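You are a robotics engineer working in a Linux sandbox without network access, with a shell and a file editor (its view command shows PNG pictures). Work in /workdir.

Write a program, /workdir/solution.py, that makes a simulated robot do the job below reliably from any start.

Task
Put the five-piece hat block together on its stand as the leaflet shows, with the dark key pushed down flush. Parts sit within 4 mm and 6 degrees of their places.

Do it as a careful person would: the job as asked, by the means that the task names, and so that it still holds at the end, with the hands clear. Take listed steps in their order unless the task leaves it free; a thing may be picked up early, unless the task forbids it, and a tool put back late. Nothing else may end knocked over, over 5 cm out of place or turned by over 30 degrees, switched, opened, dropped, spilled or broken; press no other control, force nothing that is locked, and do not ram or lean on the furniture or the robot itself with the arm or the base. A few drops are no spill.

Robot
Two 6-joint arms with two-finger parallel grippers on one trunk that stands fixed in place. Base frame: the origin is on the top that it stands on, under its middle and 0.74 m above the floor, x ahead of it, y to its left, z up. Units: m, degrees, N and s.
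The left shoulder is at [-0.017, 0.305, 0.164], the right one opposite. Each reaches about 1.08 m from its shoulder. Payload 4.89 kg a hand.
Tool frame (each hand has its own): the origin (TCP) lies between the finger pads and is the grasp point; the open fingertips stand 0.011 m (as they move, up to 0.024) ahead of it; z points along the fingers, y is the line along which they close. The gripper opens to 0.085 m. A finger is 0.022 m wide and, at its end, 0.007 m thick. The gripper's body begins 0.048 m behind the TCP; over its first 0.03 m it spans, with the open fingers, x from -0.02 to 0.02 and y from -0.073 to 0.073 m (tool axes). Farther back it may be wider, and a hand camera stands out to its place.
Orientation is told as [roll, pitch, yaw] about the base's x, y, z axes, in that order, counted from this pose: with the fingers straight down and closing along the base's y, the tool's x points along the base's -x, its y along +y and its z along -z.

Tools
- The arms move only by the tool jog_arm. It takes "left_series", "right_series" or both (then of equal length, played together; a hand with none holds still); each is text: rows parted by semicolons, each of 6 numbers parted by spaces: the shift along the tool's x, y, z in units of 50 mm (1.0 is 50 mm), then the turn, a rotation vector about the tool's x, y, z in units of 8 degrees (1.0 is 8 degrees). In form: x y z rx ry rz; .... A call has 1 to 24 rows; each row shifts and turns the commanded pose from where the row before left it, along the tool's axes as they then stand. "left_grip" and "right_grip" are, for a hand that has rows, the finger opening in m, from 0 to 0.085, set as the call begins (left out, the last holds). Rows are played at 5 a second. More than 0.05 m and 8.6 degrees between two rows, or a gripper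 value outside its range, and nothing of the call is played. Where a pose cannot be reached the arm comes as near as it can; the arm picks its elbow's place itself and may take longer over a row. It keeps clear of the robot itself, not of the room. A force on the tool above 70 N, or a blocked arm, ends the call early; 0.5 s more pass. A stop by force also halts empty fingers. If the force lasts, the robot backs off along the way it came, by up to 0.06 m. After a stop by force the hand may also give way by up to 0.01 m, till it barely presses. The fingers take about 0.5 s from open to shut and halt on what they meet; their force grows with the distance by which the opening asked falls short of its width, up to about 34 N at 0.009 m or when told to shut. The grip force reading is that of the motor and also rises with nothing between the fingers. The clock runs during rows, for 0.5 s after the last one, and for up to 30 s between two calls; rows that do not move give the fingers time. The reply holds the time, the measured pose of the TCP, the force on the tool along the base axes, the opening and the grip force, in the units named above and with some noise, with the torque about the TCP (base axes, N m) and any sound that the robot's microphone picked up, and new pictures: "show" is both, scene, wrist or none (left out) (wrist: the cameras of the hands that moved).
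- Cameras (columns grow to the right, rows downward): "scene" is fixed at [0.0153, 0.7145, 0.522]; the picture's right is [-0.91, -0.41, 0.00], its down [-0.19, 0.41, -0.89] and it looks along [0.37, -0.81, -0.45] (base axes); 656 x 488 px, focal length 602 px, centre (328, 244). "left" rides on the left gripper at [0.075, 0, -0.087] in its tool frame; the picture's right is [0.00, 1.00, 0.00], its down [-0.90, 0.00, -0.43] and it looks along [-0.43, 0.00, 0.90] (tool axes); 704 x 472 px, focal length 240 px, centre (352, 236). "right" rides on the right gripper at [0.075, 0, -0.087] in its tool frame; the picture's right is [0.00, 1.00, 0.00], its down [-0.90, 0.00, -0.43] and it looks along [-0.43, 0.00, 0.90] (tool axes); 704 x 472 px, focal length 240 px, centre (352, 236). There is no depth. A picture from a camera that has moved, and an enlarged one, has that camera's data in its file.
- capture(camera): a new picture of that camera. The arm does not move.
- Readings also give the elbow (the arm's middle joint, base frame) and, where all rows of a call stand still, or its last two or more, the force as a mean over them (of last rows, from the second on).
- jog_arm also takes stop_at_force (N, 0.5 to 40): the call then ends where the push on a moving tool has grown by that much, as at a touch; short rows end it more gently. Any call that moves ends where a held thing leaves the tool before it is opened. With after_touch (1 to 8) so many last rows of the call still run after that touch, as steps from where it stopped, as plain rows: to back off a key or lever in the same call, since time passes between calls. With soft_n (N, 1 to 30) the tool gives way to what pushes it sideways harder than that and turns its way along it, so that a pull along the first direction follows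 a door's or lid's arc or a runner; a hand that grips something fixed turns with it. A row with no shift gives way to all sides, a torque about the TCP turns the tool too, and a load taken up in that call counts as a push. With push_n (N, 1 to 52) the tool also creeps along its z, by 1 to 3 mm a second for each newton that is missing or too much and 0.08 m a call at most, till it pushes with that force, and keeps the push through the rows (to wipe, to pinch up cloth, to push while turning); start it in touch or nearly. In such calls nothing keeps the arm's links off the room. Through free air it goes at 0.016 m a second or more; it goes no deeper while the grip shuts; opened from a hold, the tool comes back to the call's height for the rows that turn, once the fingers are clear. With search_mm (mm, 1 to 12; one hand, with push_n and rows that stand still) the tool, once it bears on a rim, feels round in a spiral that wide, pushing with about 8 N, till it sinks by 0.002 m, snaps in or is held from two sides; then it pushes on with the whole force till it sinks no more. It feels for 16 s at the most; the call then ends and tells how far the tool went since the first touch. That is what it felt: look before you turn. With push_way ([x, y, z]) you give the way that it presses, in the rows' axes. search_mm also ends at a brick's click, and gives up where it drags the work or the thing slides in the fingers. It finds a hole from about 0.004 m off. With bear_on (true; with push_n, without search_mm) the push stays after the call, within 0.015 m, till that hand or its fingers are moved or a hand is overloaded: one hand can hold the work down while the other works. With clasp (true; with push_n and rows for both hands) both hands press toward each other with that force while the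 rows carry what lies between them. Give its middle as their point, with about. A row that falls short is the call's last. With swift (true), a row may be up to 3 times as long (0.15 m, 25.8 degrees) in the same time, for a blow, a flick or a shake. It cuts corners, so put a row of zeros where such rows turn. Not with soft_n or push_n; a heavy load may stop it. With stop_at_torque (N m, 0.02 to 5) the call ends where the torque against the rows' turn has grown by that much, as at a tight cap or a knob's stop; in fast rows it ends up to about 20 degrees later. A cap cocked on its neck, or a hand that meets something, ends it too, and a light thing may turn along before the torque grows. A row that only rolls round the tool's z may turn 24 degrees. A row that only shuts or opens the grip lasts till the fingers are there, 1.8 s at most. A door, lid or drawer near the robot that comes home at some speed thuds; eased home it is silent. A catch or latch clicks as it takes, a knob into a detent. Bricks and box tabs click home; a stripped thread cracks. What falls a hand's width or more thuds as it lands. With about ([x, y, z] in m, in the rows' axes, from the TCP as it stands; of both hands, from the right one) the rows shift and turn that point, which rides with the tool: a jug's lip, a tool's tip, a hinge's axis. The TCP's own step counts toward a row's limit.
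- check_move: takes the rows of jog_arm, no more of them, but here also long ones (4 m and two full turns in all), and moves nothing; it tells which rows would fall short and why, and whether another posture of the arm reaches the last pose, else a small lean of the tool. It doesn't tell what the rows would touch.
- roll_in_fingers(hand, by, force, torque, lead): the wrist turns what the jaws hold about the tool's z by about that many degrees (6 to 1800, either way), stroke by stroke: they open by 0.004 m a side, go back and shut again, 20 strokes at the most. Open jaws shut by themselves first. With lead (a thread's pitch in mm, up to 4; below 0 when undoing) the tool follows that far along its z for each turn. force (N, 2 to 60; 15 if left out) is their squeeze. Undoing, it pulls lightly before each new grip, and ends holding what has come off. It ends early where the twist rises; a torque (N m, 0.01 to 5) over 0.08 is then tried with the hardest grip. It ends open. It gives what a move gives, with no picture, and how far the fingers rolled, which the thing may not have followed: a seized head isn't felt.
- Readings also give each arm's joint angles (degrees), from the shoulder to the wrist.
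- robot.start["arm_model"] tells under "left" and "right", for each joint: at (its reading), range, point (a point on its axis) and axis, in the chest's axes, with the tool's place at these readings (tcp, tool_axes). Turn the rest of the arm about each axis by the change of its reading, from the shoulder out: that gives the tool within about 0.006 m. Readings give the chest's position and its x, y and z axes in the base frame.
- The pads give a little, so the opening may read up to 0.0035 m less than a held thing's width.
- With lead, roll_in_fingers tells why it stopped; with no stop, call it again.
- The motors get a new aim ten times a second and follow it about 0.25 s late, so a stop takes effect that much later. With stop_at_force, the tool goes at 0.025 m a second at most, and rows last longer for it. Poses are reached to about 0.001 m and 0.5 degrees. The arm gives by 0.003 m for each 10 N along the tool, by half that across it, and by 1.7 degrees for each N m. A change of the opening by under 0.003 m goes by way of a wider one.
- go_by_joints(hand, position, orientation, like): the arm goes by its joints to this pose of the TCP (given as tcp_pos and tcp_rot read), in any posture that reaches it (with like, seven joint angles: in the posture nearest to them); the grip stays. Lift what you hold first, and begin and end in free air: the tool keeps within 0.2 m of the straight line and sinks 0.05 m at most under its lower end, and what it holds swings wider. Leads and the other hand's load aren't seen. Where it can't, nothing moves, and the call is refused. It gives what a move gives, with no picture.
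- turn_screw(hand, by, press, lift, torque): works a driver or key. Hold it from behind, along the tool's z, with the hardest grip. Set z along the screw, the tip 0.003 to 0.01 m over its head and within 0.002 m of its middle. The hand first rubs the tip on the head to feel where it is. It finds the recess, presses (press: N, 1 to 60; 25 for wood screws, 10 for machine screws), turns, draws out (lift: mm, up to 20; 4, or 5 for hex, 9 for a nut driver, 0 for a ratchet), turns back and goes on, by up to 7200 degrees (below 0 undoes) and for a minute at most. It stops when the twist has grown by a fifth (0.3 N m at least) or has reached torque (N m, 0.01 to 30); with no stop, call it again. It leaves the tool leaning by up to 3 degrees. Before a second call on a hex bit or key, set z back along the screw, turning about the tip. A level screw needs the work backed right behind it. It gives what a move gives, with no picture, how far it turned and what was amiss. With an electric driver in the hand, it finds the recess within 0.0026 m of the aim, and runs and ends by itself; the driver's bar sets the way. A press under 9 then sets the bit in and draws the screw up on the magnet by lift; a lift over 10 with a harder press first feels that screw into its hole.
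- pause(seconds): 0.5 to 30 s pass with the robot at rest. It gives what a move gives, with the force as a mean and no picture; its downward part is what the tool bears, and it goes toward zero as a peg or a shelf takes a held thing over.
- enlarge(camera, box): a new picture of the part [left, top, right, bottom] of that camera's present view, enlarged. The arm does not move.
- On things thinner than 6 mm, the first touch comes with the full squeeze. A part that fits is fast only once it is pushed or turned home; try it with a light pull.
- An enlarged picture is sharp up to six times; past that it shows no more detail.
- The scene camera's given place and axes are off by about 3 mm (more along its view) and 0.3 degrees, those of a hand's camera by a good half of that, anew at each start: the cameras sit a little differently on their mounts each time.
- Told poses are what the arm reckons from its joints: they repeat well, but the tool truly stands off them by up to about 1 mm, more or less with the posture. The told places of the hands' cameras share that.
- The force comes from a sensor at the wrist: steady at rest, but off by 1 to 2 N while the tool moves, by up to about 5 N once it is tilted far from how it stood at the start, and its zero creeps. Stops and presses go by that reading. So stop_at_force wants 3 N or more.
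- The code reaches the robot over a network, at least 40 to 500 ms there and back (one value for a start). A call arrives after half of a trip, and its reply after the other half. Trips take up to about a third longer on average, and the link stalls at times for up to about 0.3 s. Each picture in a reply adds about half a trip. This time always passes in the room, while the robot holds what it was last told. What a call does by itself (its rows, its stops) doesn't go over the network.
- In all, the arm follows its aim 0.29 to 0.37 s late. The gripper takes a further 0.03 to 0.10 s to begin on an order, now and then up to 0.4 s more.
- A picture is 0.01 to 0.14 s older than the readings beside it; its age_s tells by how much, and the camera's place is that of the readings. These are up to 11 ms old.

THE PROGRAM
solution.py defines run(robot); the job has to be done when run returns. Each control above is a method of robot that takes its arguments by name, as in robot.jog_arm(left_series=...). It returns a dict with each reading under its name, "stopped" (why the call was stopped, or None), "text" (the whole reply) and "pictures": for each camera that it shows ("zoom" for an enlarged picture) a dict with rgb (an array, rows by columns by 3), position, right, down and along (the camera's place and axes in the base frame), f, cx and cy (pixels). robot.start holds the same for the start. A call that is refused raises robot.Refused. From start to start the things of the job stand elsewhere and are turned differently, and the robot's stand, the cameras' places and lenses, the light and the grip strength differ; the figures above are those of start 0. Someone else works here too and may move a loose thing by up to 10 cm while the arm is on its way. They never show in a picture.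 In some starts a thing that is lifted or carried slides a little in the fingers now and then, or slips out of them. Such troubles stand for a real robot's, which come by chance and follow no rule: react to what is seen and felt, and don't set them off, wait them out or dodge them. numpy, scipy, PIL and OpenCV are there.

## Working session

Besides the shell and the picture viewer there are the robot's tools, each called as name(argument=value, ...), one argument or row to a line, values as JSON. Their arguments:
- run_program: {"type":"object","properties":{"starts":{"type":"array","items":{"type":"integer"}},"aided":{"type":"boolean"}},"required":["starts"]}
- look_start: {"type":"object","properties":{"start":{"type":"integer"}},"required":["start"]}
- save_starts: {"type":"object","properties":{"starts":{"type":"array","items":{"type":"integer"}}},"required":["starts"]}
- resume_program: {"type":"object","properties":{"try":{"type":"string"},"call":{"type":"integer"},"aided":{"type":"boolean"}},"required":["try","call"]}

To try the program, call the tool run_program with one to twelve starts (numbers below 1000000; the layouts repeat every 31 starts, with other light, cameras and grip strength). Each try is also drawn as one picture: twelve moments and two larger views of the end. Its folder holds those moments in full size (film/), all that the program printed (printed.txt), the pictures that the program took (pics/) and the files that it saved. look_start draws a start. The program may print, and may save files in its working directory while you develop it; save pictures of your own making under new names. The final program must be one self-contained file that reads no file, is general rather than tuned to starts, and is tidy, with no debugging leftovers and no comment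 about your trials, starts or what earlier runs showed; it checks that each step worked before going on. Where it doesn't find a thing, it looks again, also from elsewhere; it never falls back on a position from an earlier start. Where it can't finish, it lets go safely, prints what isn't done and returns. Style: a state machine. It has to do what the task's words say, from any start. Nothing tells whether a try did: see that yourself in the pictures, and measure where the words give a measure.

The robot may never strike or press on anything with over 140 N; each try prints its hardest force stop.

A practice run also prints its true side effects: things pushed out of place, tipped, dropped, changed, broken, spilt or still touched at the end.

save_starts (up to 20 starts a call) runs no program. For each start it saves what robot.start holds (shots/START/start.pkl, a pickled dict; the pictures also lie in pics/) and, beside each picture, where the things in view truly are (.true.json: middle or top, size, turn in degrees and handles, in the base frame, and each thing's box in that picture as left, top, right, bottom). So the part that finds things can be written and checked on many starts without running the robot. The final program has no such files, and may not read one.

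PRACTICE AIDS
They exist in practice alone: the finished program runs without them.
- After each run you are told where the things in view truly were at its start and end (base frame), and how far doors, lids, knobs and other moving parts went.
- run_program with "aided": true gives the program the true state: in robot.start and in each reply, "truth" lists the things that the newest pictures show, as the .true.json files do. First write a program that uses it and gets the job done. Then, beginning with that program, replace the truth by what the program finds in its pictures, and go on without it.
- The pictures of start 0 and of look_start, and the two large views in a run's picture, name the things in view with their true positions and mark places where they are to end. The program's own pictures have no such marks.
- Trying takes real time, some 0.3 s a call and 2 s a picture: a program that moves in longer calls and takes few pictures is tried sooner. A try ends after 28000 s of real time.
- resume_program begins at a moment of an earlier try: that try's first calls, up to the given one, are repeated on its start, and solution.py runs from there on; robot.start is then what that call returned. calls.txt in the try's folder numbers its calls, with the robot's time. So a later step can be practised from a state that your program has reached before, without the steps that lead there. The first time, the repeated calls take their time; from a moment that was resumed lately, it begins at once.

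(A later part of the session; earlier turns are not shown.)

```bash
cd /workdir && cat src/f_cell.py
```

```text
# ---------------------------------------------------------------------------------------------
# Moving
# ---------------------------------------------------------------------------------------------

# The joint angles of an arm that waits, folded up high.
OWN_SIDE, TURNED_BACK = (-45, 0, 30, 30, 90, 0), (80, -15, 50, 35, 90, 0)


class Setback(Exception):
    """A step did not work. The state machine goes on from what it then sees."""


class Arm:
    """One arm's latest readings, what it holds, and its calls to the robot."""

    def __init__(self, robot, hand):
        self.robot, self.hand, self.model = robot, hand, Kinematics(hand)
        self.focal = robot.start["pictures"][hand]["f"]
        self.load = None        # the part in the fingers
        self.grasp = None       # its pose in the tool frame
        self.misses = []        # the poses at which it has tried in vain to take a part
        self.read(robot.start)

    def read(self, reply):
        self.pose = pose_of(reply[f"{self.hand}_tcp_pos"]) @ turn("xyz", *reply[f"{self.hand}_tcp_rot"]) @ FINGERS_DOWN
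        self.joints = np.delete(np.array(reply[f"{self.hand}_joint angles"], float), 2)
        self.width = float(np.clip(reply[f"{self.hand}_width"], 0, WIDE_OPEN))
        self.force = np.array(reply[f"{self.hand}_contact_force"], float)
        if self.load:
            self.load.pose = self.pose @ self.grasp

    def misses_near(self, pose):
        return sum(np.less(gap(pose, miss), (0.015, 15)).all() for miss in self.misses)

    def balls(self, bulky=False):
        links = [part[0] for part in self.model.body(self.joints, bulky)]
        return np.vstack([*links, carried_balls(self.pose, hand_balls(self.width))[0]])

    @contextmanager
    def supposed_at(self, joints):
        """For the time being, think of the arm as being at these joint angles."""
        real = self.joints, self.pose
        self.joints, self.pose = joints, self.model.tool(joints)[0]
        try:
            yield
        finally:
            self.joints, self.pose = real

    def rows_to(self, poses):
        steps = [inverse(a) @ b for a, b in zip([self.pose, *poses], poses)]
        rows = [np.r_[step[:3, 3] / 0.05, Rotation.from_matrix(step[:3, :3]).as_rotvec(degrees=True) / 8] for step in steps]
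        return "; ".join(" ".join(f"{value:.5f}" for value in row) for row in rows)

    def play(self, poses, grip=None, **options):
        """Go through the poses, one a row. Returns why the robot stopped early, if it did."""
        if grip is not None:
            options[f"{self.hand}_grip"] = float(np.clip(grip, 0, WIDE_OPEN))
        for first in range(0, len(poses), 24):
            reply = self.robot.jog_arm(**{f"{self.hand}_series": self.rows_to(poses[first:first + 24])}, **options)
            self.read(reply)
            if reply["stopped"]:
                return reply["stopped"]
            distance, angle = gap(self.pose, poses[first:first + 24][-1])
            if "push_n" not in options and (distance > 0.012 or angle > 3):
                return "the arm fell short"
        return None

    def line(self, goal, step=0.02, **options):
        distance, angle = gap(self.pose, goal)
        return self.play(straight(self.pose, goal, int(max(distance / step, angle / 4)) + 1), **options)

    def rest(self, rows=2, **options):
        return self.play([self.pose] * rows, **options)

    def settle(self, goal):
        """Take out the last fraction of a millimetre."""
        for _ in range(3):
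            distance, angle = gap(self.pose, goal)
            if distance < 0.25 * MM and angle < 0.15:
                return
            if self.line(goal, step=0.005):
                raise Setback(f"the {self.hand} arm could not get to its pose")

    def travel(self, route):
        """Follow a list of joint waypoints, easing in and out of each leg."""
        pace = 0.6 if self.load else 1.0
        for start, end in zip(route, route[1:]):
            poses = self.model.tool(np.linspace(start, end, 25))
            distance, angle = np.max([gap(a, b) for a, b in zip(poses, poses[1:])], 0) * 24
            rows = int(max(distance / 0.038, angle / 6, np.abs(end - start).max() / 8) / pace) + 3
            speed = np.minimum(np.minimum(np.arange(1, rows + 1), np.arange(rows, 0, -1)), 3)
            stopped = self.play(list(self.model.tool(start + np.outer(np.cumsum(speed) / speed.sum(), end - start))))
            if stopped:
                raise Setback(f"the {self.hand} arm was stopped on its way: {stopped}")


class Cell:
    """Both arms and the things on the table: plans motions that keep clear, and takes pictures."""

    def __init__(self, robot):
        self.robot = robot
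        self.arms = [Arm(robot, hand) for hand in HANDS]
        self.things = []
        self.ceiling = 0.28     # the height below which unknown things may stand
        self.random = np.random.default_rng(0)

    def other(self, arm):
        return self.arms[self.arms[0] is arm]

    def besides(self, part):
        """The things whose places are known, but for the part."""
        return [thing for thing in self.things if thing is not part and thing.pose is not None]

    def is_free(self, arm, joints, slack=0.015, width=None, holding=None, touching=(), resting_on=None):
        """Whether the arm keeps clear of everything at these rows of joint angles.

        slack: the distance kept by hand and load; holding: (part, grasp) in place of the present
        load; touching: parts that the hand may touch; resting_on: things that the load may touch,
        in which case it may touch the table too and keeps no distance from the rest.
        """
        joints = np.atleast_2d(joints)
        if not arm.model.allows(joints).all():
            return False
        part, grasp = holding or (arm.load, arm.grasp)
        tools = arm.model.tool(joints)
        _, upper, outer = arm.model.body(joints)
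        bulk = np.concatenate(arm.model.body(joints, bulky=True), 1)
        hand = carried_balls(tools, hand_balls(arm.width if width is None else width))
        load = carried_balls(tools @ grasp, np.pad(part.shape.skin, ((0, 0), (0, 1)))) if part else hand[:, :0]
        links, ends, skin = bulk.reshape(-1, 4), hand.reshape(-1, 4), load.reshape(-1, 4)
        if resting_on is None:
            ends = np.vstack([ends, skin])
        if lowest_of(ends) < self.ceiling + slack or lowest_of(outer) < self.ceiling + 0.025:
            return False
        for thing in self.besides(part):
            if thing not in touching and thing.distance(ends[:, :3], ends[:, 3], slack) < slack:
                return False
            if resting_on is not None and thing not in resting_on and thing.distance(skin[:, :3], within=0) < -0.002:
                return False
            nearest = thing.distance(links[:, :3], links[:, 3], 0.006)
            if nearest < 0.006 and nearest < self.shoulder_gap(arm, thing):
                return False

        other = self.other(arm).balls(bulky=True)
        fixed, spare = np.vstack([MAST, other]), np.clip(slack - 0.004, 0.003, 0.011)
        if ball_gap(np.concatenate([upper, outer], 1).reshape(-1, 4), MAST) < spare or ball_gap(links, other) < spare:
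            return False
        if ball_gap(ends, fixed) < spare + 0.005 or (part and ball_gap(skin, fixed) < 0):
            return False
        front = np.concatenate([hand, load], 1)
        return all(ball_gap(front[k], bulk[k, :TRUNK_BALLS]) > spare
                   and ball_gap(outer[k, -8:], np.vstack([bulk[k, :TRUNK_BALLS - 3], upper[k]])) > 0.012
                   and ball_gap(front[k], np.vstack([upper[k], outer[k, :9]])) > 0.012 for k in range(0, len(joints), 2))

    @staticmethod
    def shoulder_gap(arm, thing):
        """How near the shoulder is to a thing now; it may always stay that near."""
        root, upper, _ = arm.model.body(arm.joints, bulky=True)
        balls = np.vstack([root[0], upper[0, :2]])
        return thing.distance(balls[:, :3], balls[:, 3], 0.01) - 0.3 * MM

    def line_is_free(self, arm, start, end, **how):
        distance, angle = gap(start, end)
        joints = arm.model.joints([start, *straight(start, end, int(max(distance / 0.01, angle / 3)) + 1)])
        return np.abs(np.diff(joints, axis=0)).max() < 15 and self.is_free(arm, joints, **how)

    def leg_is_free(self, arm, start, end, **how):
        if not np.isfinite([start, end]).all():
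            return False
        steps = int(max(gap(*arm.model.tool([start, end]))[0] / 0.012, np.abs(end - start).max() / 3)) + 2
        rows = np.linspace(start, end, steps)[1:]       # wherever the arm is, it may leave
        return self.is_free(arm, rows[::-5], **how) and self.is_free(arm, rows, **how)

    def backed_off(self, arm, pose, way, distances, **how):
        """The nearest of some poses along a line at which the arm is in free air, or None."""
        for distance in distances:
            if self.is_free(arm, arm.model.joints(pose_of(way * distance) @ pose), **how):
                return pose_of(way * distance) @ pose
        return None

    def route(self, arm, goal, start=None, **how):
        """Joint waypoints that lead to the goal without touching anything, or None."""
        start = arm.joints if start is None else start
        ends = arm.model.tool([start, goal])
        if not self.is_free(arm, goal, **how) or self.base_turn(arm, start[0], goal[0]) != goal[0]:
            return None
        lowest = 0 if arm.load or "holding" in how else 0.2
        ways = [[start, goal]] if ends[:, 2, 3].min() >= lowest else []
        for height in max(lowest, ends[:, 2, 3].max()) + np.array([0, 0.03, 0.06, 0.1, 0.16, 0.25]):
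            raised = arm.model.joints([shift(z=height - end[2, 3]) @ end for end in ends])
            ways.append([start, *raised, goal])
        for way in ways:
            way = [start] + [b for a, b in zip(way, way[1:]) if not np.abs(b - a).max() < 0.05]
            if all(self.leg_is_free(arm, a, b, **how) for a, b in zip(way, way[1:])):
                return way
        return self.detour(arm, start, goal, **how) if self.is_free(arm, start, **how) else None

    def detour(self, arm, start, goal, **how):
        """A route found by growing a tree of free legs from either end till the two meet, or None."""
        trees = [[start]], [[goal]]
        for k in range(80):
            own, opposite = trees[k % 2], trees[1 - k % 2]
            target = start + (goal - start) * self.random.random() + self.random.normal((0, -8, -10, -10, 0, 0), (12, 20, 25, 25, 15, 20))
            branch = min(own, key=lambda branch: np.linalg.norm(branch[-1] - target))
            tip = branch[-1] + (target - branch[-1]) * min(1, self.random.uniform(10, 60) / np.abs(target - branch[-1]).max())
            if self.leg_is_free(arm, branch[-1], tip, **how):
                own.append([*branch, tip])
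                meeting = min(opposite, key=lambda branch: np.linalg.norm(branch[-1] - tip))
                if self.leg_is_free(arm, tip, meeting[-1], **how):
                    return self.shortened(arm, (own[-1] + meeting[::-1])[::-1 if k % 2 else 1], **how)
        return None

    def shortened(self, arm, way, **how):
        """The route without the waypoints that it can do without."""
        for k in range(len(way) - 1, 1, -1):
            if self.leg_is_free(arm, way[0], way[k], **how):
                return [way[0], *self.shortened(arm, way[k:], **how)]
        return way if len(way) < 3 else [way[0], *self.shortened(arm, way[1:], **how)]

    def go(self, arm, pose):
        """Travel to a pose in free air, with less room to spare only where it has to be."""
        for slack in (0.015, 0.008, 0.003):
            route = self.route(arm, arm.model.joints(pose)[0], slack=slack)
            if route:
                return arm.travel(route)
        raise Setback(f"the {arm.hand} arm has no free way")

    def base_turn(self, arm, start, goal):
        """The angle nearest to the goal to which the first joint can turn before the shoulder meets something."""
        turning = np.linspace([start, 0, 0, 0, 0, 0], [goal, 0, 0, 0, 0, 0], int(abs(goal - start)) + 2)
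        shoulder = arm.model.body(turning, bulky=True)[1][:, :1]
        for thing in self.besides(None):
            if thing.distance(shoulder[:, 0, :3], shoulder[:, 0, 3]) < 0.006:
                least = min(0.006, self.shoulder_gap(arm, thing))
                free = [thing.distance(ball[:, :3], ball[:, 3]) > least for ball in shoulder[:len(turning)]]
                turning = turning[:max(1, [*free, False].index(False))]
        return turning[-1, 0]

    def berth(self, arm, posture=OWN_SIDE):
        """The waiting posture, with the first joint turned as far toward it as there is room."""
        base = arm.joints[0]
        beyond = 3 * np.sign(posture[0] - base)
        turned = self.base_turn(arm, base, posture[0] + beyond) - beyond
        return np.array([np.clip(turned, *sorted((base, posture[0]))), *posture[1:]], float)

    def work_free(self, arm):
        """Ease an arm that is too close to something for any route to the nearest free posture."""
        if not self.is_free(arm, arm.joints, slack=0.002):
            nearby = arm.joints + self.random.normal(size=(400, 6)) * np.linspace(0.5, 8, 400)[:, None]
            goal = next((joints for joints in nearby if self.is_free(arm, joints, slack=0.008)), None)
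            if goal is not None:
                arm.line(arm.model.tool(goal)[0], step=0.005, stop_at_force=6)

    def park(self, arm, berth=None):
        """Take the arm to a berth; the other arm makes way if it has to."""
        berth = self.berth(arm) if berth is None else berth
        self.work_free(arm)
        for mover, goal in ((arm, berth), (self.other(arm), self.berth(self.other(arm))), (arm, berth)):
            if np.abs(arm.joints - berth).max() < 2:
                return
            route = self.route(mover, goal, slack=0.008) or self.route(mover, goal, slack=0.002)
            if route:
                mover.travel(route)

    def robot_balls(self, without_camera_of=None):
        return np.vstack([MAST, *(arm.balls()[:-2 if arm is without_camera_of else None] for arm in self.arms)])

    def picture(self, arm, around=None):
        """A view from the arm's camera: the whole picture, or an enlargement round some points."""
        balls = self.robot_balls(arm)
        if around is None:
            return View(self.robot.capture(camera=arm.hand)["pictures"][arm.hand], balls)
        local = apply(inverse(arm.pose @ CAMERA), around)
        pixels = (HAND_PICTURE / 2 + arm.focal * local[:, :2] / local[:, 2:].clip(0.02)).clip(0, HAND_PICTURE)
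        half = np.array([4 / 3, 1]) * max(45, (np.ptp(pixels, axis=0) / 2 * (3 / 4, 1)).max() + 8)
        half = np.minimum(half, HAND_PICTURE / 2)
        middle = ((pixels.min(0) + pixels.max(0)) / 2).clip(half, HAND_PICTURE - half)
        box = [int(value) for value in (*(middle - half), *(middle + half))]
        return View(self.robot.enlarge(camera=arm.hand, box=box)["pictures"]["zoom"], balls)

    def viewpoint(self, arm, spots, distance, earlier, keep_base=False):
        """A route to where the arm's camera sees the spots well and from a new side, and its merit."""
        count = 6000 if keep_base else 1200
        dip, bearing, roll = np.radians(self.random.uniform((35, 0, 0), (90, 360, 360), (count, 3))).T
        forward = -np.stack([np.cos(dip) * np.cos(bearing), np.cos(dip) * np.sin(bearing), np.sin(dip)], 1)
        right = unit(np.cross(forward, np.stack([np.cos(roll), np.sin(roll), 0 * roll], 1)))
        cameras = np.tile(np.eye(4), (count, 1, 1))
        eyes = spots[self.random.integers(len(spots), size=count)] - forward * distance * self.random.uniform(0.9, 1.4, (count, 1))
        cameras[:, :3] = np.stack([right, np.cross(forward, right), forward, eyes], 2)
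        joints = arm.model.joints(cameras @ turn("x", -16) @ inverse(CAMERA))
        joints = joints[arm.model.allows(joints)]
        if keep_base:
            joints = joints[(np.abs(joints[:, 0] - arm.joints[0]) < 8) & (np.abs(joints[:, 1]) < 42)]
            joints[:, 0] = arm.joints[0]
        tools = arm.model.tool(joints)
        joints = joints[tools[:, 2, 2] < -0.55]
        cameras = arm.model.tool(joints) @ CAMERA

        offsets = spots - cameras[:, None, :3, 3]
        local, rays = offsets @ cameras[:, :3, :3], unit(offsets)
        depth = local[..., 2]
        merit = ((np.abs(local[..., 0]) < 1.2 * depth) & (local[..., 1] > -0.85 * depth) & (local[..., 1] < 0.08 * depth)) * 1.0
        merit *= np.minimum(1, distance / np.linalg.norm(offsets, axis=2)) ** 2 * (-rays[..., 2] / 0.8).clip(0, 1)
        for view in earlier:
            apart = np.degrees(np.arccos(dot(rays, unit(spots - view.eye)).clip(-1, 1)))
            worth = view.shows(spots) * np.minimum(1, distance / np.linalg.norm(spots - view.eye, axis=1)) ** 2
            merit *= 1 - worth * (1 - 0.65 * np.minimum(1, apart / 45))
        effort = 1 + np.abs(joints - arm.joints) @ (2, 1, 1, 1, 1, 0.7) / 900
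        ranked = []
        for k in np.argsort(-merit.sum(1) / effort)[:250]:
            if len(ranked) < 25 and self.is_free(arm, joints[k], slack=0.03):
                eye = cameras[k, :3, 3]
                balls = np.vstack([MAST, self.other(arm).balls(), *(part[0] for part in arm.model.body(joints[k])[:2])])
                along = (rays[k] @ (balls[:, :3] - eye).T).clip(0, np.linalg.norm(offsets[k], axis=1)[:, None])
                hidden = (np.linalg.norm(eye + along[..., None] * rays[k][:, None] - balls[:, :3], axis=2) < balls[:, 3]).any(1)
                for thing in self.besides(None):
                    if thing.distance(spots) > 0:
                        hidden |= thing.hides(spots, eye)
                ranked.append((-merit[k, ~hidden].sum() / effort[k], k))
        for worth, k in sorted(ranked):
            route = self.route(arm, joints[k]) if worth < 0 else None
            if route:
                return route, -worth
        return None, 0
```

```bash
cd /workdir && cat src/g_plan.py
```

```text
# ---------------------------------------------------------------------------------------------
# Choosing how to take a part and put it down
# ---------------------------------------------------------------------------------------------

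def pinch(point, heading, thickness, cost, roll=0):
    """A place where the fingers may pinch a part: the frame between their tips, and its thickness there (given in mm)."""
    return pose_of(np.array(point) * MM) @ turn("zy", heading, roll) @ FINGERS_DOWN, thickness * MM, cost


BOTH_WAYS = (0, 180)
PINCHES = {
    PEG: [*(pinch((0, 0, z), heading, 16, cost) for z, cost in ((35, 0), (41, 1)) for heading in range(0, 360, 30)),
          *(pinch((0, 0, z), heading, 16, 0) for z in (30, 24, 18) for heading in range(0, 360, 90)),
          *(pinch((0, y, 24), 90 + way, 48, 9, roll) for y in (0, -5, 5) for way in BOTH_WAYS for roll in (90, -90))],
    COLLAR: [pinch((101 * cos, 87 * sin, z), np.degrees(np.arctan2(101 * sin, 87 * cos)) + 90 + way, 12, cost + abs(cos) / 2)
             for cos, sin, _ in oval(1, 1, 0, 12) for way in BOTH_WAYS for z, cost in ((15, 0), (19, 3))],
    SHORT: [pinch(point, heading + way, thickness, cost) for way in BOTH_WAYS for point, heading, thickness, cost in (
        ((58, 0, 80), 0, 43, 0), ((59, 0, 62), 0, 43, 0.5), ((61.5, 0, 78), 90, 59, 3.5), ((62.5, 0, 56), 90, 61, 3))],
    LONG: [pinch((x, 50, z), way, 56, cost + abs(x) / 4)
           for way in BOTH_WAYS for x in (0, -16, 16) for z, cost in ((71, 0), (78, 1))],
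    KEY: [pinch((0, 0, z), heading + way, thickness, cost + extra)
          for way in BOTH_WAYS for z, cost in ((84, 0), (58, 0.5)) for heading, thickness, extra in ((90, 63, 0), (0, 54, 3))],
}
LEANS = {PEG: (*range(-70, 71, 10), -90, 90), COLLAR: (0,), LONG: range(-40, 41, 10),
         SHORT: range(-110, 111, 10), KEY: range(-110, 111, 10)}
LIFTS = [UP] + [unit(turn("z", heading)[:3, 0] + slope * UP) for slope in (1.2, 0.4) for heading in range(0, 360, 45)]

# The way into a seat, as offsets (mm) in the seat's frame: it begins in free air, the part is
# aimed at the second point, and it is lowered by touch from the last.
ENTRIES = {
    PEG: [(0, 0, 59), (0, 0, 32), (0, 0, 27)],
    COLLAR: [(0, 0, 50), (0, 0, 16), (0, 0, 9)],
    SHORT: [(-5, 0, 50), (-5, 0, 26), (-4, 0, 3), (0.3, 0, 3)],
    LONG: [(0, 25, 50), (0, 8, 26), (0, 0.4, 21)],
    KEY: [(0, 0, 140), (0, 0, 118), (0, 0, 113)],
}
SET_DOWN = (50, 16, 10)
TABLE_SIDE = 0.5                        # nothing is put farther out than this
LET_GO_ABOVE = {KEY: 0.04}              # the fingers cannot follow it all the way
DEEP_ENOUGH = {PEG: 0.012, KEY: 0.08}   # from this height above its seat it cannot go astray


@dataclass(eq=False)
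class Transfer:
    """How one arm takes a part to a seat on the stand, or with no seat to a free spot."""
    arm: Arm
    part: Part
    twin: np.ndarray
    grasp: np.ndarray           # the part's pose in the tool frame
    thickness: float
    goal: np.ndarray
    seat: np.ndarray
    cost: float
    opening: float = None
    hover: np.ndarray = None
    lifted: np.ndarray = None
    origin: np.ndarray = None
    berth: np.ndarray = None    # where the other arm waits
    given_up: bool = False

    @property
    def pick(self):
        return self.part.pose @ self.twin @ inverse(self.grasp)

    def entry(self, grasp):
        """The tool's poses on the way in."""
        if self.seat is None:
            return [shift(z=height * MM) @ self.goal @ inverse(grasp) for height in SET_DOWN]
        return [self.goal @ pose_of(np.array(offset) * MM) @ inverse(grasp) for offset in ENTRIES[self.part.shape]]


def steepness(tools):
    """How far the fingers are from pointing straight down."""
    return np.degrees(np.arccos(-tools[..., 2, 2].clip(-1, 1)))


def transfers(arm, part, goals):
    """All ways to take the part to one of the goals (pose, seat), the easiest first."""
    shape, options = part.shape, []
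    if shape is PEG:    # it is round: roll its frame so that the y axis is level
        part.pose = part.pose @ turn("z", np.degrees(np.arctan2(part.pose[2, 1], part.pose[2, 0])))
    depths = (8, 3, 0) if shape is PEG and 20 < tilt_of(part.pose) < 160 else (8,)      # of the fingertips beyond the pinch
    for twin, (frame, thickness, cost), lean, beyond in itertools.product(shape.twins, PINCHES[shape], LEANS[shape], depths):
        grasp = inverse(frame @ turn("y", lean) @ shift(z=beyond * MM - fingertip(thickness)))
        pick = part.pose @ twin @ inverse(grasp)
        if steepness(pick) > 76 or abs(pick[2, 1]) > (0.35 if shape is PEG else 0.8):
            continue
        fit_for_seat = frame[2, 3] > 0.032 if shape is PEG else abs(lean) <= 30 and frame[2, 3] > shape.height - 0.045
        for goal, seat in goals:
            steep = max(steepness(pick), steepness(goal @ inverse(grasp)))
            if steep < 76 and (seat is None or fit_for_seat):
                effort = cost + steep / 10 + (8 - beyond) / 3 + abs(pick[2, 1]) * (8 if shape is PEG else 4)
                options.append(Transfer(arm, part, twin, grasp, thickness, goal, seat, effort))
    if not options:
        return []
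    picks = arm.model.joints([option.pick for option in options])
    places = arm.model.joints([option.goal @ inverse(option.grasp) for option in options])
    margin = np.min([picks - JOINT_LOW, JOINT_HIGH - picks, places - JOINT_LOW, JOINT_HIGH - places], (0, 2))
    for option, pick, place, spare in zip(options, picks, places, margin):
        option.cost += np.abs(pick - place).max() / 100 + np.abs(pick - arm.joints).max() / 400 + max(0, 15 - spare) / 8
        option.cost += 2 * arm.misses_near(option.pick)
    options = [option for option, spare in zip(options, margin) if spare > 2 and arm.misses_near(option.pick) < 2]
    return sorted(options, key=lambda option: option.cost)


def way_up(cell, arm, pose, part, grasp, width, slack):
    """The pose in free air to which the hand can draw a part that it has just gripped, or None."""
    loaded = {"width": width, "holding": (part, grasp)}
    skin = apply(pose @ grasp, part.shape.skin)
    beneath = [thing for thing in cell.besides(part) if thing.distance(skin) < 0.004]
    for way in LIFTS:
        lifted = cell.backed_off(arm, pose, way, (0.045, 0.08, 0.13, 0.17), slack=slack + 0.004, **loaded)
        start, resting_on = (pose, beneath) if way is UP else (shift(z=0.003) @ pose, ())
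        if lifted is not None and cell.line_is_free(arm, start, lifted, slack=0, resting_on=resting_on, **loaded):
            return lifted
    return None


def can_take(cell, option, slack):
    """Whether the hand gets to the part, round it and away with it; if so, notes how."""
    arm, part, pick = option.arm, option.part, option.pick
    near = min(slack, max(part.lowest, 0.0) / 2 + 0.0015) if part.shape in (PEG, COLLAR) else slack
    if not cell.is_free(arm, arm.model.joints(pick), slack=near, width=option.thickness, touching=[part]):
        return False
    for spare, slant in itertools.product((0.026, 0.014, 0.009), (0, -35, 35)):
        option.opening = min(WIDE_OPEN, option.thickness + spare)
        hand = carried_balls(pick, hand_balls(option.opening))[0]
        if part.distance(hand[:, :3], hand[:, 3]) < 0.0025:
            continue
        how = {"width": option.opening, "slack": slack}
        option.hover = cell.backed_off(arm, pick, -(pick @ turn("y", slant))[:3, 2], (0.07, 0.1, 0.14, 0.18), **how | {"slack": slack + 0.004})
        if option.hover is not None and cell.line_is_free(arm, option.hover, pick, touching=[part], **how | {"slack": near}):
            option.lifted = way_up(cell, arm, pick, part, option.grasp, option.thickness, slack)
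            return option.lifted is not None and bool(cell.route(arm, arm.model.joints(option.hover)[0], **how))
    return False


def can_put(cell, option, grasp):
    """Whether the hand gets the part into its goal and can let go there."""
    arm, part, entry = option.arm, option.part, option.entry(grasp)
    last = option.goal @ inverse(grasp)
    if option.seat is not None:
        last = shift(z=LET_GO_ABOVE.get(part.shape, 0.003)) @ last
    elif arm.load:      # it never sits in the fingers quite as was planned
        last = shift(z=0.003) @ last
    fixed = [thing for thing in cell.things if thing.seat is not None or thing.shape in FLAT_ON_TABLE]
    how = {"slack": 0.001, "width": option.thickness + 0.012, "holding": (part, grasp)}
    return (cell.is_free(arm, arm.model.joints(entry[0]), slack=0.01, width=option.thickness, holding=(part, grasp))
            and cell.line_is_free(arm, entry[1], last, resting_on=fixed, **how)
            and cell.line_is_free(arm, entry[0], entry[1], resting_on=fixed, **how)
            and cell.line_is_free(arm, last, last @ shift(z=-0.07), resting_on=cell.things, **how))


def plan_transfer(cell, arm, part, goals, useful=lambda option: True):
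    """The easiest transfer that is free from end to end and leads on, or None."""
    options, useless = transfers(arm, part, goals), set()
    for slack in (0.008, 0.003):
        taken, failures = {}, 0
        for option in options:
            if id(option.grasp) not in taken:
                taken[id(option.grasp)] = option if can_take(cell, option, slack) else None
            first = taken[id(option.grasp)]
            if first is None or id(option.goal) in useless or not can_put(cell, option, option.grasp):
                continue
            option.opening, option.hover, option.lifted = first.opening, first.hover, first.lifted
            lifted, gate = arm.model.joints([option.lifted, option.entry(option.grasp)[0]])
            if cell.route(arm, gate, start=lifted, width=option.thickness, holding=(part, option.grasp), slack=slack):
                if useful(option):
                    return option
                useless.add(id(option.goal))
            failures += 1
            if failures == 10:
                break
    return None


# The stroke that stands a piece up, as (angle, depth in mm) for each row. The depth loads the arm
# like a spring. Past 30 degrees the piece skids on the table, and the hand has to follow briskly.
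STROKE = [(0, 5), (0, 9), *((angle, 9) for angle in range(0, 31, 5)), (45, 14), (60, 19), (66, 20)]


@dataclass(eq=False)
class Tipping:
    """How one arm stands up a long piece that lies on its side, which is too wide to be gripped.

    The fingertips press on its upper side, close to its foot, and roll it over the edge below.
    """
    arm: Arm
    part: Part
    side: int                   # which way round the hand is
    lag: float                  # how far the hand leans toward the crown at first
    opening: float = 0.036
    hover: np.ndarray = None
    berth: np.ndarray = None

    @property
    def sense(self):
        """1 if the piece lies on its flat side, -1 if on its round one."""
        return np.sign(self.part.pose[2, 1])

    @property
    def upright(self):
        return pose_of(0.024 * self.part.pose[:3, 2]) @ self.rolled(90)

    def rolled(self, angle):
        edge = shift(y=0.051 - 0.029 * self.sense)
        return self.part.pose @ edge @ turn("x", -self.sense * angle) @ inverse(edge)

    def tool(self, angle, depth=0.0):
        """The tool's pose when the piece has rolled so far, with the fingertips so deep in its side."""
        x, z = self.side * UP, np.array([0, -self.sense, 0])
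        spot = shift(y=0.050 + (0.028 - depth) * self.sense, z=0.0095)
        corner = shift(x=0.011 * self.side, z=fingertip(self.opening))
        attitude = turn("x", self.sense * (self.lag + 0.58 * angle)) @ pose_of(axes=np.stack([x, np.cross(z, x), z], 1))
        return self.rolled(angle) @ spot @ attitude @ inverse(corner)

    def stroke(self, touch=0.0):
        return [self.tool(angle, touch + depth * MM) for angle, depth in STROKE]


@dataclass(eq=False)
class Shove:
    """How one arm slides a part over the table, out of a corner or off what props it up."""
    arm: Arm
    part: Part
    way: np.ndarray
    distance: float
    opening: float
    touch: np.ndarray           # the tool's pose as the fingers meet the part
    hover: np.ndarray = None
    berth: np.ndarray = None

    def tool(self, travel):
        return pose_of(self.way * travel) @ self.touch

    def rise(self, travel):
        return [shift(z=height) @ self.tool(travel) for height in (0, 0.015, 0.04, 0.07)]


def path_is_free(cell, move, path):
    """Whether the hand can get to the first of these poses and go through the others."""
    joints = move.arm.model.joints(path)
    move.hover = path[0]
    return (cell.is_free(move.arm, joints, slack=0.002, width=move.opening, touching=[move.part])
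            and np.abs(np.diff(joints, axis=0)).max() < 30 and cell.route(move.arm, joints[0], slack=0.008, width=move.opening))


def roll_for(cell, arm, part, level):
    """A tipping for which there is room, onto a level place if that is asked for, or None."""
    others = [thing for thing in cell.besides(part) if thing.shape is not PIECE_BOARD]
    for lag, side in itertools.product((5, 15, 28), (1, -1)):
        tipping = Tipping(arm, part, side, lag)
        if level and ground_under(cell, apply(tipping.upright, LONG.skin)) is None:
            return None
        swept = np.vstack([apply(shift(z=0.006) @ pose, LONG.skin) for pose in (tipping.rolled(60), tipping.upright)])
        if any(thing.distance(swept) < 0.003 for thing in others):
            return None
        path = [shift(z=0.06) @ tipping.tool(0), *tipping.stroke()]
        if path_is_free(cell, tipping, path + [path[-1] @ shift(z=-back) for back in (0.03, 0.06, 0.09)]):
            return tipping
    return None


def slides(cell, part):
    """The ways and distances that the part could slide, as (room gained, way, distance), the best first."""
    skin, others, found = apply(shift(z=0.004) @ part.pose, part.shape.skin), cell.besides(part), []
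    limits = [min(0.001, thing.distance(skin) - 0.002) for thing in others]

    def comfort(points):
        level = ground_under(cell, points[points[:, 2] < points[:, 2].min() + 0.012]) is not None
        return min(room_round(cell, part, points), np.hypot(*points[:, :2].T).min() - 0.1) + 0.03 * level + 0.03 * in_working_area(points)

    axis = unit(part.pose[:3, 2 if 45 < tilt_of(part.pose) < 135 else 0] * (1, 1, 0))
    for heading in range(0, 360, 180 if part.shape is PEG else 30):     # pushed sideways, the peg would roll away
        way = apply(turn("z", heading), axis)
        for distance in np.arange(0.015, 0.14, 0.015):
            moved = skin + way * distance
            if any(thing.distance(moved) < limit for thing, limit in zip(others, limits)):
                break
            if distance > 0.02 and in_working_area(moved):
                gain = comfort(moved) - comfort(skin)
                found.append((distance / 8 + 0.01 * bool(heading % 90) - gain, gain, way, distance))
    return [slide[1:] for slide in sorted(found, key=lambda slide: slide[0])]


def shove_along(cell, arm, part, way, distance):
    """A shove of the part that the hand has room for, or None."""
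    heights = (0.005,) if part.shape is PEG else (0.016, 0.034, 0.054)
    openings = {LONG: (WIDE_OPEN, 0.03, 0), PEG: (0,)}.get(part.shape, (0.03, 0))
    for height, opening, side in itertools.product(heights, openings, (1, -1)):
        place = part.centre * (1, 1, 0) + UP * (part.lowest + height + fingertip(opening))
        axes = np.stack([side * way, side * np.cross(way, UP), -UP], 1)
        poses = [pose_of(place - way * back, axes) for back in np.arange(0.14, 0, -0.002)]
        descending = carried_balls([shift(z=-0.015 * k) for k in range(4)], hand_balls(opening)).reshape(-1, 4)
        hands = zip(poses, carried_balls(poses, descending))
        touch = next((pose for pose, hand in hands if part.distance(hand[:, :3], hand[:, 3]) < 0), None)
        if touch is not None:
            shove = Shove(arm, part, way, distance, opening, touch)
            if path_is_free(cell, shove, [*shove.rise(-0.012)[::-1], *map(shove.tool, np.linspace(0, distance, 12)), *shove.rise(distance - 0.02)]):
                return shove
    return None


def plan_shove(cell, arm, part):
    """A shove that leaves more room round the part, or None."""
    shoves = (shove_along(cell, arm, part, way, distance) for gain, way, distance in slides(cell, part) if gain > 0.005)
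    return next(filter(None, shoves), None)


def plan_tipping(cell, arm, part):
    """The next move in standing up a long piece: the roll, or a shove to where it can be rolled."""
    def shoves():
        for _, way, distance in slides(cell, part):
            with supposing({part: pose_of(way * distance) @ part.pose}):
                leads_on = roll_for(cell, arm, part, level=True)
            yield leads_on and shove_along(cell, arm, part, way, distance)

    return roll_for(cell, arm, part, level=True) or next(filter(None, shoves()), None) or roll_for(cell, arm, part, level=False)


def lies_flat(part):
    return part.shape is LONG and abs(part.pose[2, 1]) > 0.97


def in_working_area(points):
    """Whether the points are well on the table, and not close by a shoulder."""
    inside = (np.abs(points[:, 1]) < TABLE_SIDE) & (points[:, 0] > 0.03) & (points[:, 0] < 0.7)
    return inside.all() and cdist(np.abs(points[:, :2]), [np.abs(SHOULDER[:2])]).min() > 0.2


def room_round(cell, part, skin):
    """How far these points of the part are from the nearest other thing that stands up from the table."""
    return min(thing.distance(skin, within=0.07) for thing in cell.besides(part) if thing.shape not in BOARDS)


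def levelled(axes):
    """The nearest attitude in which one of the three axes is vertical."""
    most = np.abs(axes[2]).argmax()
    return pose_of(axes=Rotation.align_vectors([UP], [axes[:, most] * np.sign(axes[2, most])])[0].as_matrix() @ axes)


def ground_under(cell, points):
    """The height of the level place that lies under all the points, or None if a board's edge is there."""
    boards = [thing for thing in cell.besides(None) if thing.shape in BOARDS]
    outside = [(np.abs(apply(inverse(board.pose), points)[:, :2]) - board.shape.corners[:, :2].max(0)).max(1) for board in boards]
    if any(edge.max() > -0.006 and edge.min() < 0.008 for edge in outside):
        return None
    return BOARD * any(edge.max() < 0 for edge in outside)


def free_spots(cell, part, attitude, count=30):
    """Goals at which the part could rest in this attitude on a level place, with room all round."""
    rest = attitude @ pose_of(-part.shape.centre)
    rest = shift(z=-apply(rest, part.shape.corners)[:, 2].min()) @ rest
    spots = []
    for x, y, heading in cell.random.uniform((0.12, -0.47, 0), (0.62, 0.47, 360), (900, 3)):
        pose = shift(x, y) @ turn("z", heading) @ rest
        corners = apply(pose, part.shape.corners)
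        if np.abs(corners[:, 1]).max() > TABLE_SIDE or cdist(np.abs(corners[:, :2]), [np.abs(SHOULDER[:2])]).min() < 0.225:
            continue
        ground = ground_under(cell, corners[corners[:, 2] < BOARD + 0.002])
        if ground is None:
            continue
        pose = shift(z=ground) @ pose
        skin = apply(pose, part.shape.skin)
        sockets = [COLLAR_BOARD.solids[-1].distance(apply(inverse(thing.pose), skin)).min()
                   for thing in cell.besides(part) if thing.shape is COLLAR_BOARD]
        room = room_round(cell, part, skin)
        if min([room, *sockets]) > 0.02:
            spots.append((np.linalg.norm(apply(pose, part.shape.centre) - part.centre) / 10 - room, pose))
    spots.sort(key=lambda spot: spot[0] + cell.random.uniform(0, 0.04))
    return [(pose, None) for _, pose in spots[:count]]


@contextmanager
def supposing(poses):
    """For the time being, think of the parts as being at these poses, or as gone."""
    real = {part: (part.pose, part.seat) for part in poses}
    for part, pose in poses.items():
        part.pose, part.seat = pose, None
    try:
        yield
    finally:
        for part, (pose, seat) in real.items():
            part.pose, part.seat = pose, seat
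```

```bash
cd /workdir && sed -n 1,290p src/h_job.py
```

```text
# ---------------------------------------------------------------------------------------------
# The job
# ---------------------------------------------------------------------------------------------

CLOSE_REACHES = (4, 3, 2, 1.5, 1, 0.7, 0.5)
CONFIRMED = 0.3         # the share of a thing's edges that a picture must show where they should be
SURE = 0.42
MOST_SETBACKS, MOST_TRANSFERS = 20, 40


class Job:
    """The state machine. Each state is a method that returns the next state, or None at the end."""

    def __init__(self, robot):
        self.robot, self.cell = robot, Cell(robot)
        self.parts = [Part(shape) for shape in (PEG, COLLAR, SHORT, SHORT, LONG, LONG, KEY)]
        peg, collar, *pieces, key = self.parts
        self.leaflet, self.stand = Part(LEAFLET), Part(STAND)
        self.cell.things = [self.leaflet, self.stand, *pieces[2:], Part(PIECE_BOARD), Part(COLLAR_BOARD), collar, *pieces[:2], key, peg]
        self.transfer = None
        self.reviewed = False       # whether the table was looked over since a hand last touched anything
        self.setbacks = self.transfers = 0

    def run(self):
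        state = self.find
        while state:
            try:
                state = state()
            except (Setback, self.robot.Refused) as why:
                print(f"Setback: {why}")
                self.setbacks += 1
                state = None if state == self.finish else self.recover if self.setbacks < MOST_SETBACKS else self.finish
        left = [part.shape.name for part in self.parts if part.seat is None]
        print(f"Not done, still to be put in place: {', '.join(left)}." if left else "The hat block is together.")

    # -- Looking ------------------------------------------------------------------------------

    @property
    def known(self):
        return self.cell.besides(None)

    @property
    def seated(self):
        return [part for part in self.parts if part.seat is not None]

    @property
    def due(self):
        """The loose parts of the leaflet's next step."""
        loose = [part for part in self.parts if part.seat is None]
        return [part for part in loose if part.shape is loose[0].shape]

    def look(self, arms, spots, distance, earlier, keep_base=False, around=None):
        """A new view of the spots by whichever arm gets the best one, as a list of one or none."""
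        offers = [(*self.cell.viewpoint(arm, spots, distance, earlier, keep_base), arm) for arm in arms]
        route, _, arm = max(offers, key=lambda offer: offer[1])
        if route is None:
            return []
        arm.travel(route)
        arm.rest(1)
        return [self.cell.picture(arm, around)]

    def look_closely(self, arm, part, count):
        views, corners = [], apply(part.pose, part.shape.skin)
        around = np.vstack([corners + 0.012 * way for way in (*np.eye(3), *-np.eye(3))])
        for _ in range(count):
            views += self.look([arm], corners[::len(corners) // 12 + 1], 0.14 + 1.2 * part.shape.radius, views, around=around)
        return views

    def measure(self, freedom, views, **options):
        """Fit things to the views. What is on the stand goes along with it, unless it is fitted by itself."""
        riders = [part for part in self.seated if part not in freedom] if self.stand in freedom else []
        quality = fit(freedom, views, self.known, riders=riders, **options)
        for part in self.seated:
            part.seat = inverse(self.stand.pose) @ part.pose
        return quality

    def lose(self, thing):
        print(f"The {thing.shape.name} is not where it was.")
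        thing.lose()
        for part in self.seated if thing is self.stand else ():
            part.pose = None

    def unseen(self, views):
        """The things that should show in the views and do not."""
        missing = []
        for thing in self.known:
            trial = Part(thing.shape, thing.pose)
            share, length = fit({trial: (KNOWN,)}, views, self.cell.besides(thing), CLOSE_REACHES)[trial]
            if length > 4 * thing.shape.radius and share < CONFIRMED and not (thing.shape is PEG and thing.seat is not None):
                missing.append(thing)
        return missing

    def looks_changed(self, arm):
        """Whether a glance from where the arm is calls for a review of the table."""
        return not self.reviewed and bool(self.unseen([self.cell.picture(arm)]))

    def rise(self, arm, height):
        """Lift the hand straight up till all of it is above the height."""
        lift = height - lowest_of(carried_balls(arm.pose, hand_balls(arm.width)))
        if lift > 0.005:
            arm.line(shift(z=lift) @ arm.pose, step=0.035)

    def review(self):
        """Look over the things again from above, and give up the places of those that have gone."""
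        views, spots = [], np.array([thing.centre for thing in self.known if thing in (self.stand, *self.parts)])
        self.cell.ceiling = 0.14
        for arm in self.cell.arms:
            self.rise(arm, self.cell.ceiling + 0.05)
        for _ in range(4 if len(spots) else 0):
            views += self.look(self.cell.arms, spots, 0.3, views, keep_base=True)
        for thing in self.unseen(views):
            if thing.pose is not None:
                self.lose(thing)
        self.reviewed = True
        return self.find

    def find(self):
        """Look from more and more sides until every thing that has no known place is found."""
        cell, views = self.cell, []
        table = np.mgrid[0:0.66:0.05, -0.5:0.51:0.05, 0.04:0.05].reshape(3, -1).T
        table = table[np.hypot(table[:, 0] - SHOULDER[0], np.abs(table[:, 1]) + SHOULDER[1]) > 0.12]
        for attempt in range(5):
            missing = [thing for thing in cell.things if thing.pose is None and thing.seat is None]
            if not missing or (attempt > 1 and all(thing.shape in BOARDS for thing in missing)):
                break
            cell.ceiling = 0.28 if self.leaflet.pose is None else 0.14
            for arm in cell.arms:
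                self.rise(arm, cell.ceiling + 0.05)
            spots = table
            if attempt < 2 and all(thing.last_seen is not None for thing in missing):
                spots = table[cdist(table[:, :2], [thing.last_seen.centre[:2] for thing in missing]).min(1) < 0.2 + 0.1 * attempt]
            keep_base = attempt < 3 and any(thing.shape.height > 0.1 for thing in missing)
            for _ in range(4 if views or spots is not table else 9):
                views += self.look(cell.arms, spots, 0.42 if spots is table and not attempt else 0.33, views, keep_base)
            for thing in missing:
                region = spots.min(0) - 0.05, spots.max(0) + 0.05
                pose, merit = Search(views, self.known).best(thing.shape, *region, self.guesses(thing))
                if thing in self.parts and 0.1 < merit < SURE:
                    pose, merit = self.follow_hint(Part(thing.shape, pose), keep_base)
                thing.pose = pose if merit > CONFIRMED + 0.03 else None
                if thing is self.stand and thing.pose is not None and self.seated:
                    thing.pose = min((thing.pose @ twin for twin in STAND.twins), key=lambda pose: gap(pose, thing.last_seen.pose)[1])
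                    for part in self.seated:
                        part.pose = thing.pose @ part.seat
                    self.measure({thing: (FLAT,)}, views)
        missing = [thing.shape.name for thing in (self.leaflet, self.stand, *self.parts) if thing.pose is None]
        if missing:
            raise Setback(f"not found: {', '.join(missing)}")
        cell.ceiling = 0.0
        for part in self.due:
            if self.in_place(part, leeway=2.5):     # it may have fallen into its seat
                return self.take_as_seated(part)
        return self.choose

    def guesses(self, thing):
        """Poses worth a close look for a thing that went missing: where it just was, and its seats."""
        if thing.last_seen is None:
            return []
        seats = self.seats_for(thing)[:2] if thing in self.parts and self.stand.pose is not None else []
        return [thing.last_seen.pose, *(goal for goal, _ in seats)]

    def follow_hint(self, hint, keep_base):
        """Search again, in enlarged pictures, where a part may be."""
        views, reach = [], hint.shape.radius + 0.03
        for _ in range(3):
            views += self.look(self.cell.arms, hint.centre[None], 0.25, views, keep_base, hint.centre + reach * sphere_directions(20))
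        if not views:
            return None, 0
        return Search(views, self.known).best(hint.shape, hint.centre - reach, hint.centre + reach, [hint.pose])

    # -- One part after the other -------------------------------------------------------------

    def seats_for(self, part):
        """The free seats for the part, as (pose, pose on the stand)."""
        if part.shape is PEG:
            seats = [shift(z=HOLE_FLOOR) @ turn("z", heading) for heading in range(0, 360, 30)]
        elif part.shape in (COLLAR, KEY):
            seats = [shift(z=RIM if part.shape is COLLAR else PLATEAU)]
        else:
            taken = [other.seat for other in self.seated if other.shape is part.shape and other is not part]
            seats = [shift(z=PLATEAU) @ side for side in (np.eye(4), HALF_TURN) if all(gap(side, seat)[1] > 90 for seat in taken)]
        return [(self.stand.pose @ seat, seat) for seat in seats]

    def misfit(self, part):
        """How far the part is from the nearest of its seats, in mm and degrees."""
        poses = [part.pose @ twin for twin in part.shape.twins]
        distance, angle = min((gap(pose, goal, part.shape.centre) for pose in poses for goal, _ in self.seats_for(part)),
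                              key=lambda both: both[0] + both[1] * MM)
        return distance / MM, min(map(tilt_of, poses)) if part.shape is PEG else angle

    def in_place(self, part, leeway=1.0):
        distance, angle = self.misfit(part)
        return distance < 3 * leeway and angle < 4.5 * leeway

    def take_as_seated(self, part):
        part.seat = inverse(self.stand.pose) @ part.pose
        return self.check

    def arms_for(self, part):
        return self.cell.arms if part.centre[1] > 0.03 else self.cell.arms[::-1]

    def plan(self, planner, part, *details):
        """A move by the nearer arm, else by the other one, while the idle arm waits in a berth."""
        cell = self.cell
        for posture, arm in itertools.product((OWN_SIDE, TURNED_BACK), self.arms_for(part)):
            idle = cell.other(arm)
            berth = cell.berth(idle, posture)
            with arm.supposed_at(cell.berth(arm)), idle.supposed_at(berth):
                move = planner(cell, arm, part, *details)
            if move:
                move.berth = berth
                return move
        return None

    def advance(self, part, depth=2):
        """The part's next move: to its seat, else to a spot from which it gets there in fewer steps."""
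        def leads_on(steps):
            def useful(option):
                with supposing({part: option.goal}):
                    return self.advance(part, steps) is not None
            return useful

        if lies_flat(part):
            return self.plan(plan_tipping, part)
        move = self.plan(plan_transfer, part, self.seats_for(part))
        if move is None and depth > 0:
            move = self.plan(plan_transfer, part, free_spots(self.cell, part, np.eye(4)), leads_on(0))
        if move is None and depth > 1 and tilt_of(part.pose) > 45:
            spots = free_spots(self.cell, part, levelled(part.pose[:3, :3]))
            move = self.plan(plan_transfer, part, spots, leads_on(part.shape is not PEG))
        return move

    def dislodge(self, part):
        """A shove for a part that cannot be taken where it is, or None."""
        return self.plan(plan_shove, part)

    def make_room(self, part, next_move):
        """A move that takes away something that keeps the part from its next move, or None."""
        later = [other for other in self.parts[self.parts.index(part):] if other.shape is not part.shape]
        others = [other for other in self.parts if other is not part and (other.seat is None or other in later)]
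        in_the_way = sorted(others, key=lambda other: -np.linalg.norm(other.centre - part.centre))

        def gets_on(poses):
            with supposing(dict.fromkeys(in_the_way) | poses):
                return next_move(part) is not None

        if not gets_on({}):
            return None
        for other in list(in_the_way):
            if gets_on({other: other.pose}):
                in_the_way.remove(other)
        for other in in_the_way[::-1]:
            if lies_flat(other):
                return self.plan(plan_tipping, other)
            for attitude in (np.eye(4), levelled(other.pose[:3, :3]))[:1 + (tilt_of(other.pose) > 45)]:
                spots = free_spots(self.cell, other, attitude)
                move = self.plan(plan_transfer, other, spots, lambda option: gets_on({option.part: option.goal}))
                if move:
                    return move
        return None

    def choose(self):
        """Plan the next transfer for the leaflet's next part, and look closely at what is to be taken."""
        due = self.due
        if not due or self.transfers >= MOST_TRANSFERS:
            return self.finish
        ways = (lambda part: self.advance(part, 0), self.advance, lambda part: self.make_room(part, self.advance),
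                self.dislodge, lambda part: self.make_room(part, self.dislodge))
        self.transfer = next(filter(None, (way(part) for way in ways for part in due)), None)
        if self.transfer:
            return self.prepare
        if any(arm.misses for arm in self.cell.arms):   # with no other way left, they get another chance
            self.forget_misses()
            return self.choose
        print(f"There is no way to take the {due[0].shape.name}.")
        return self.finish

    def forget_misses(self):
        for arm in self.cell.arms:
            arm.misses.clear()

    def prepare(self):
        """Measure the part from close by, and plan its move again."""
        cell, move = self.cell, self.transfer
        arm, part = move.arm, move.part
        self.transfers += 1
        cell.park(cell.other(arm), move.berth)
        if not self.inspect(arm, part):
```

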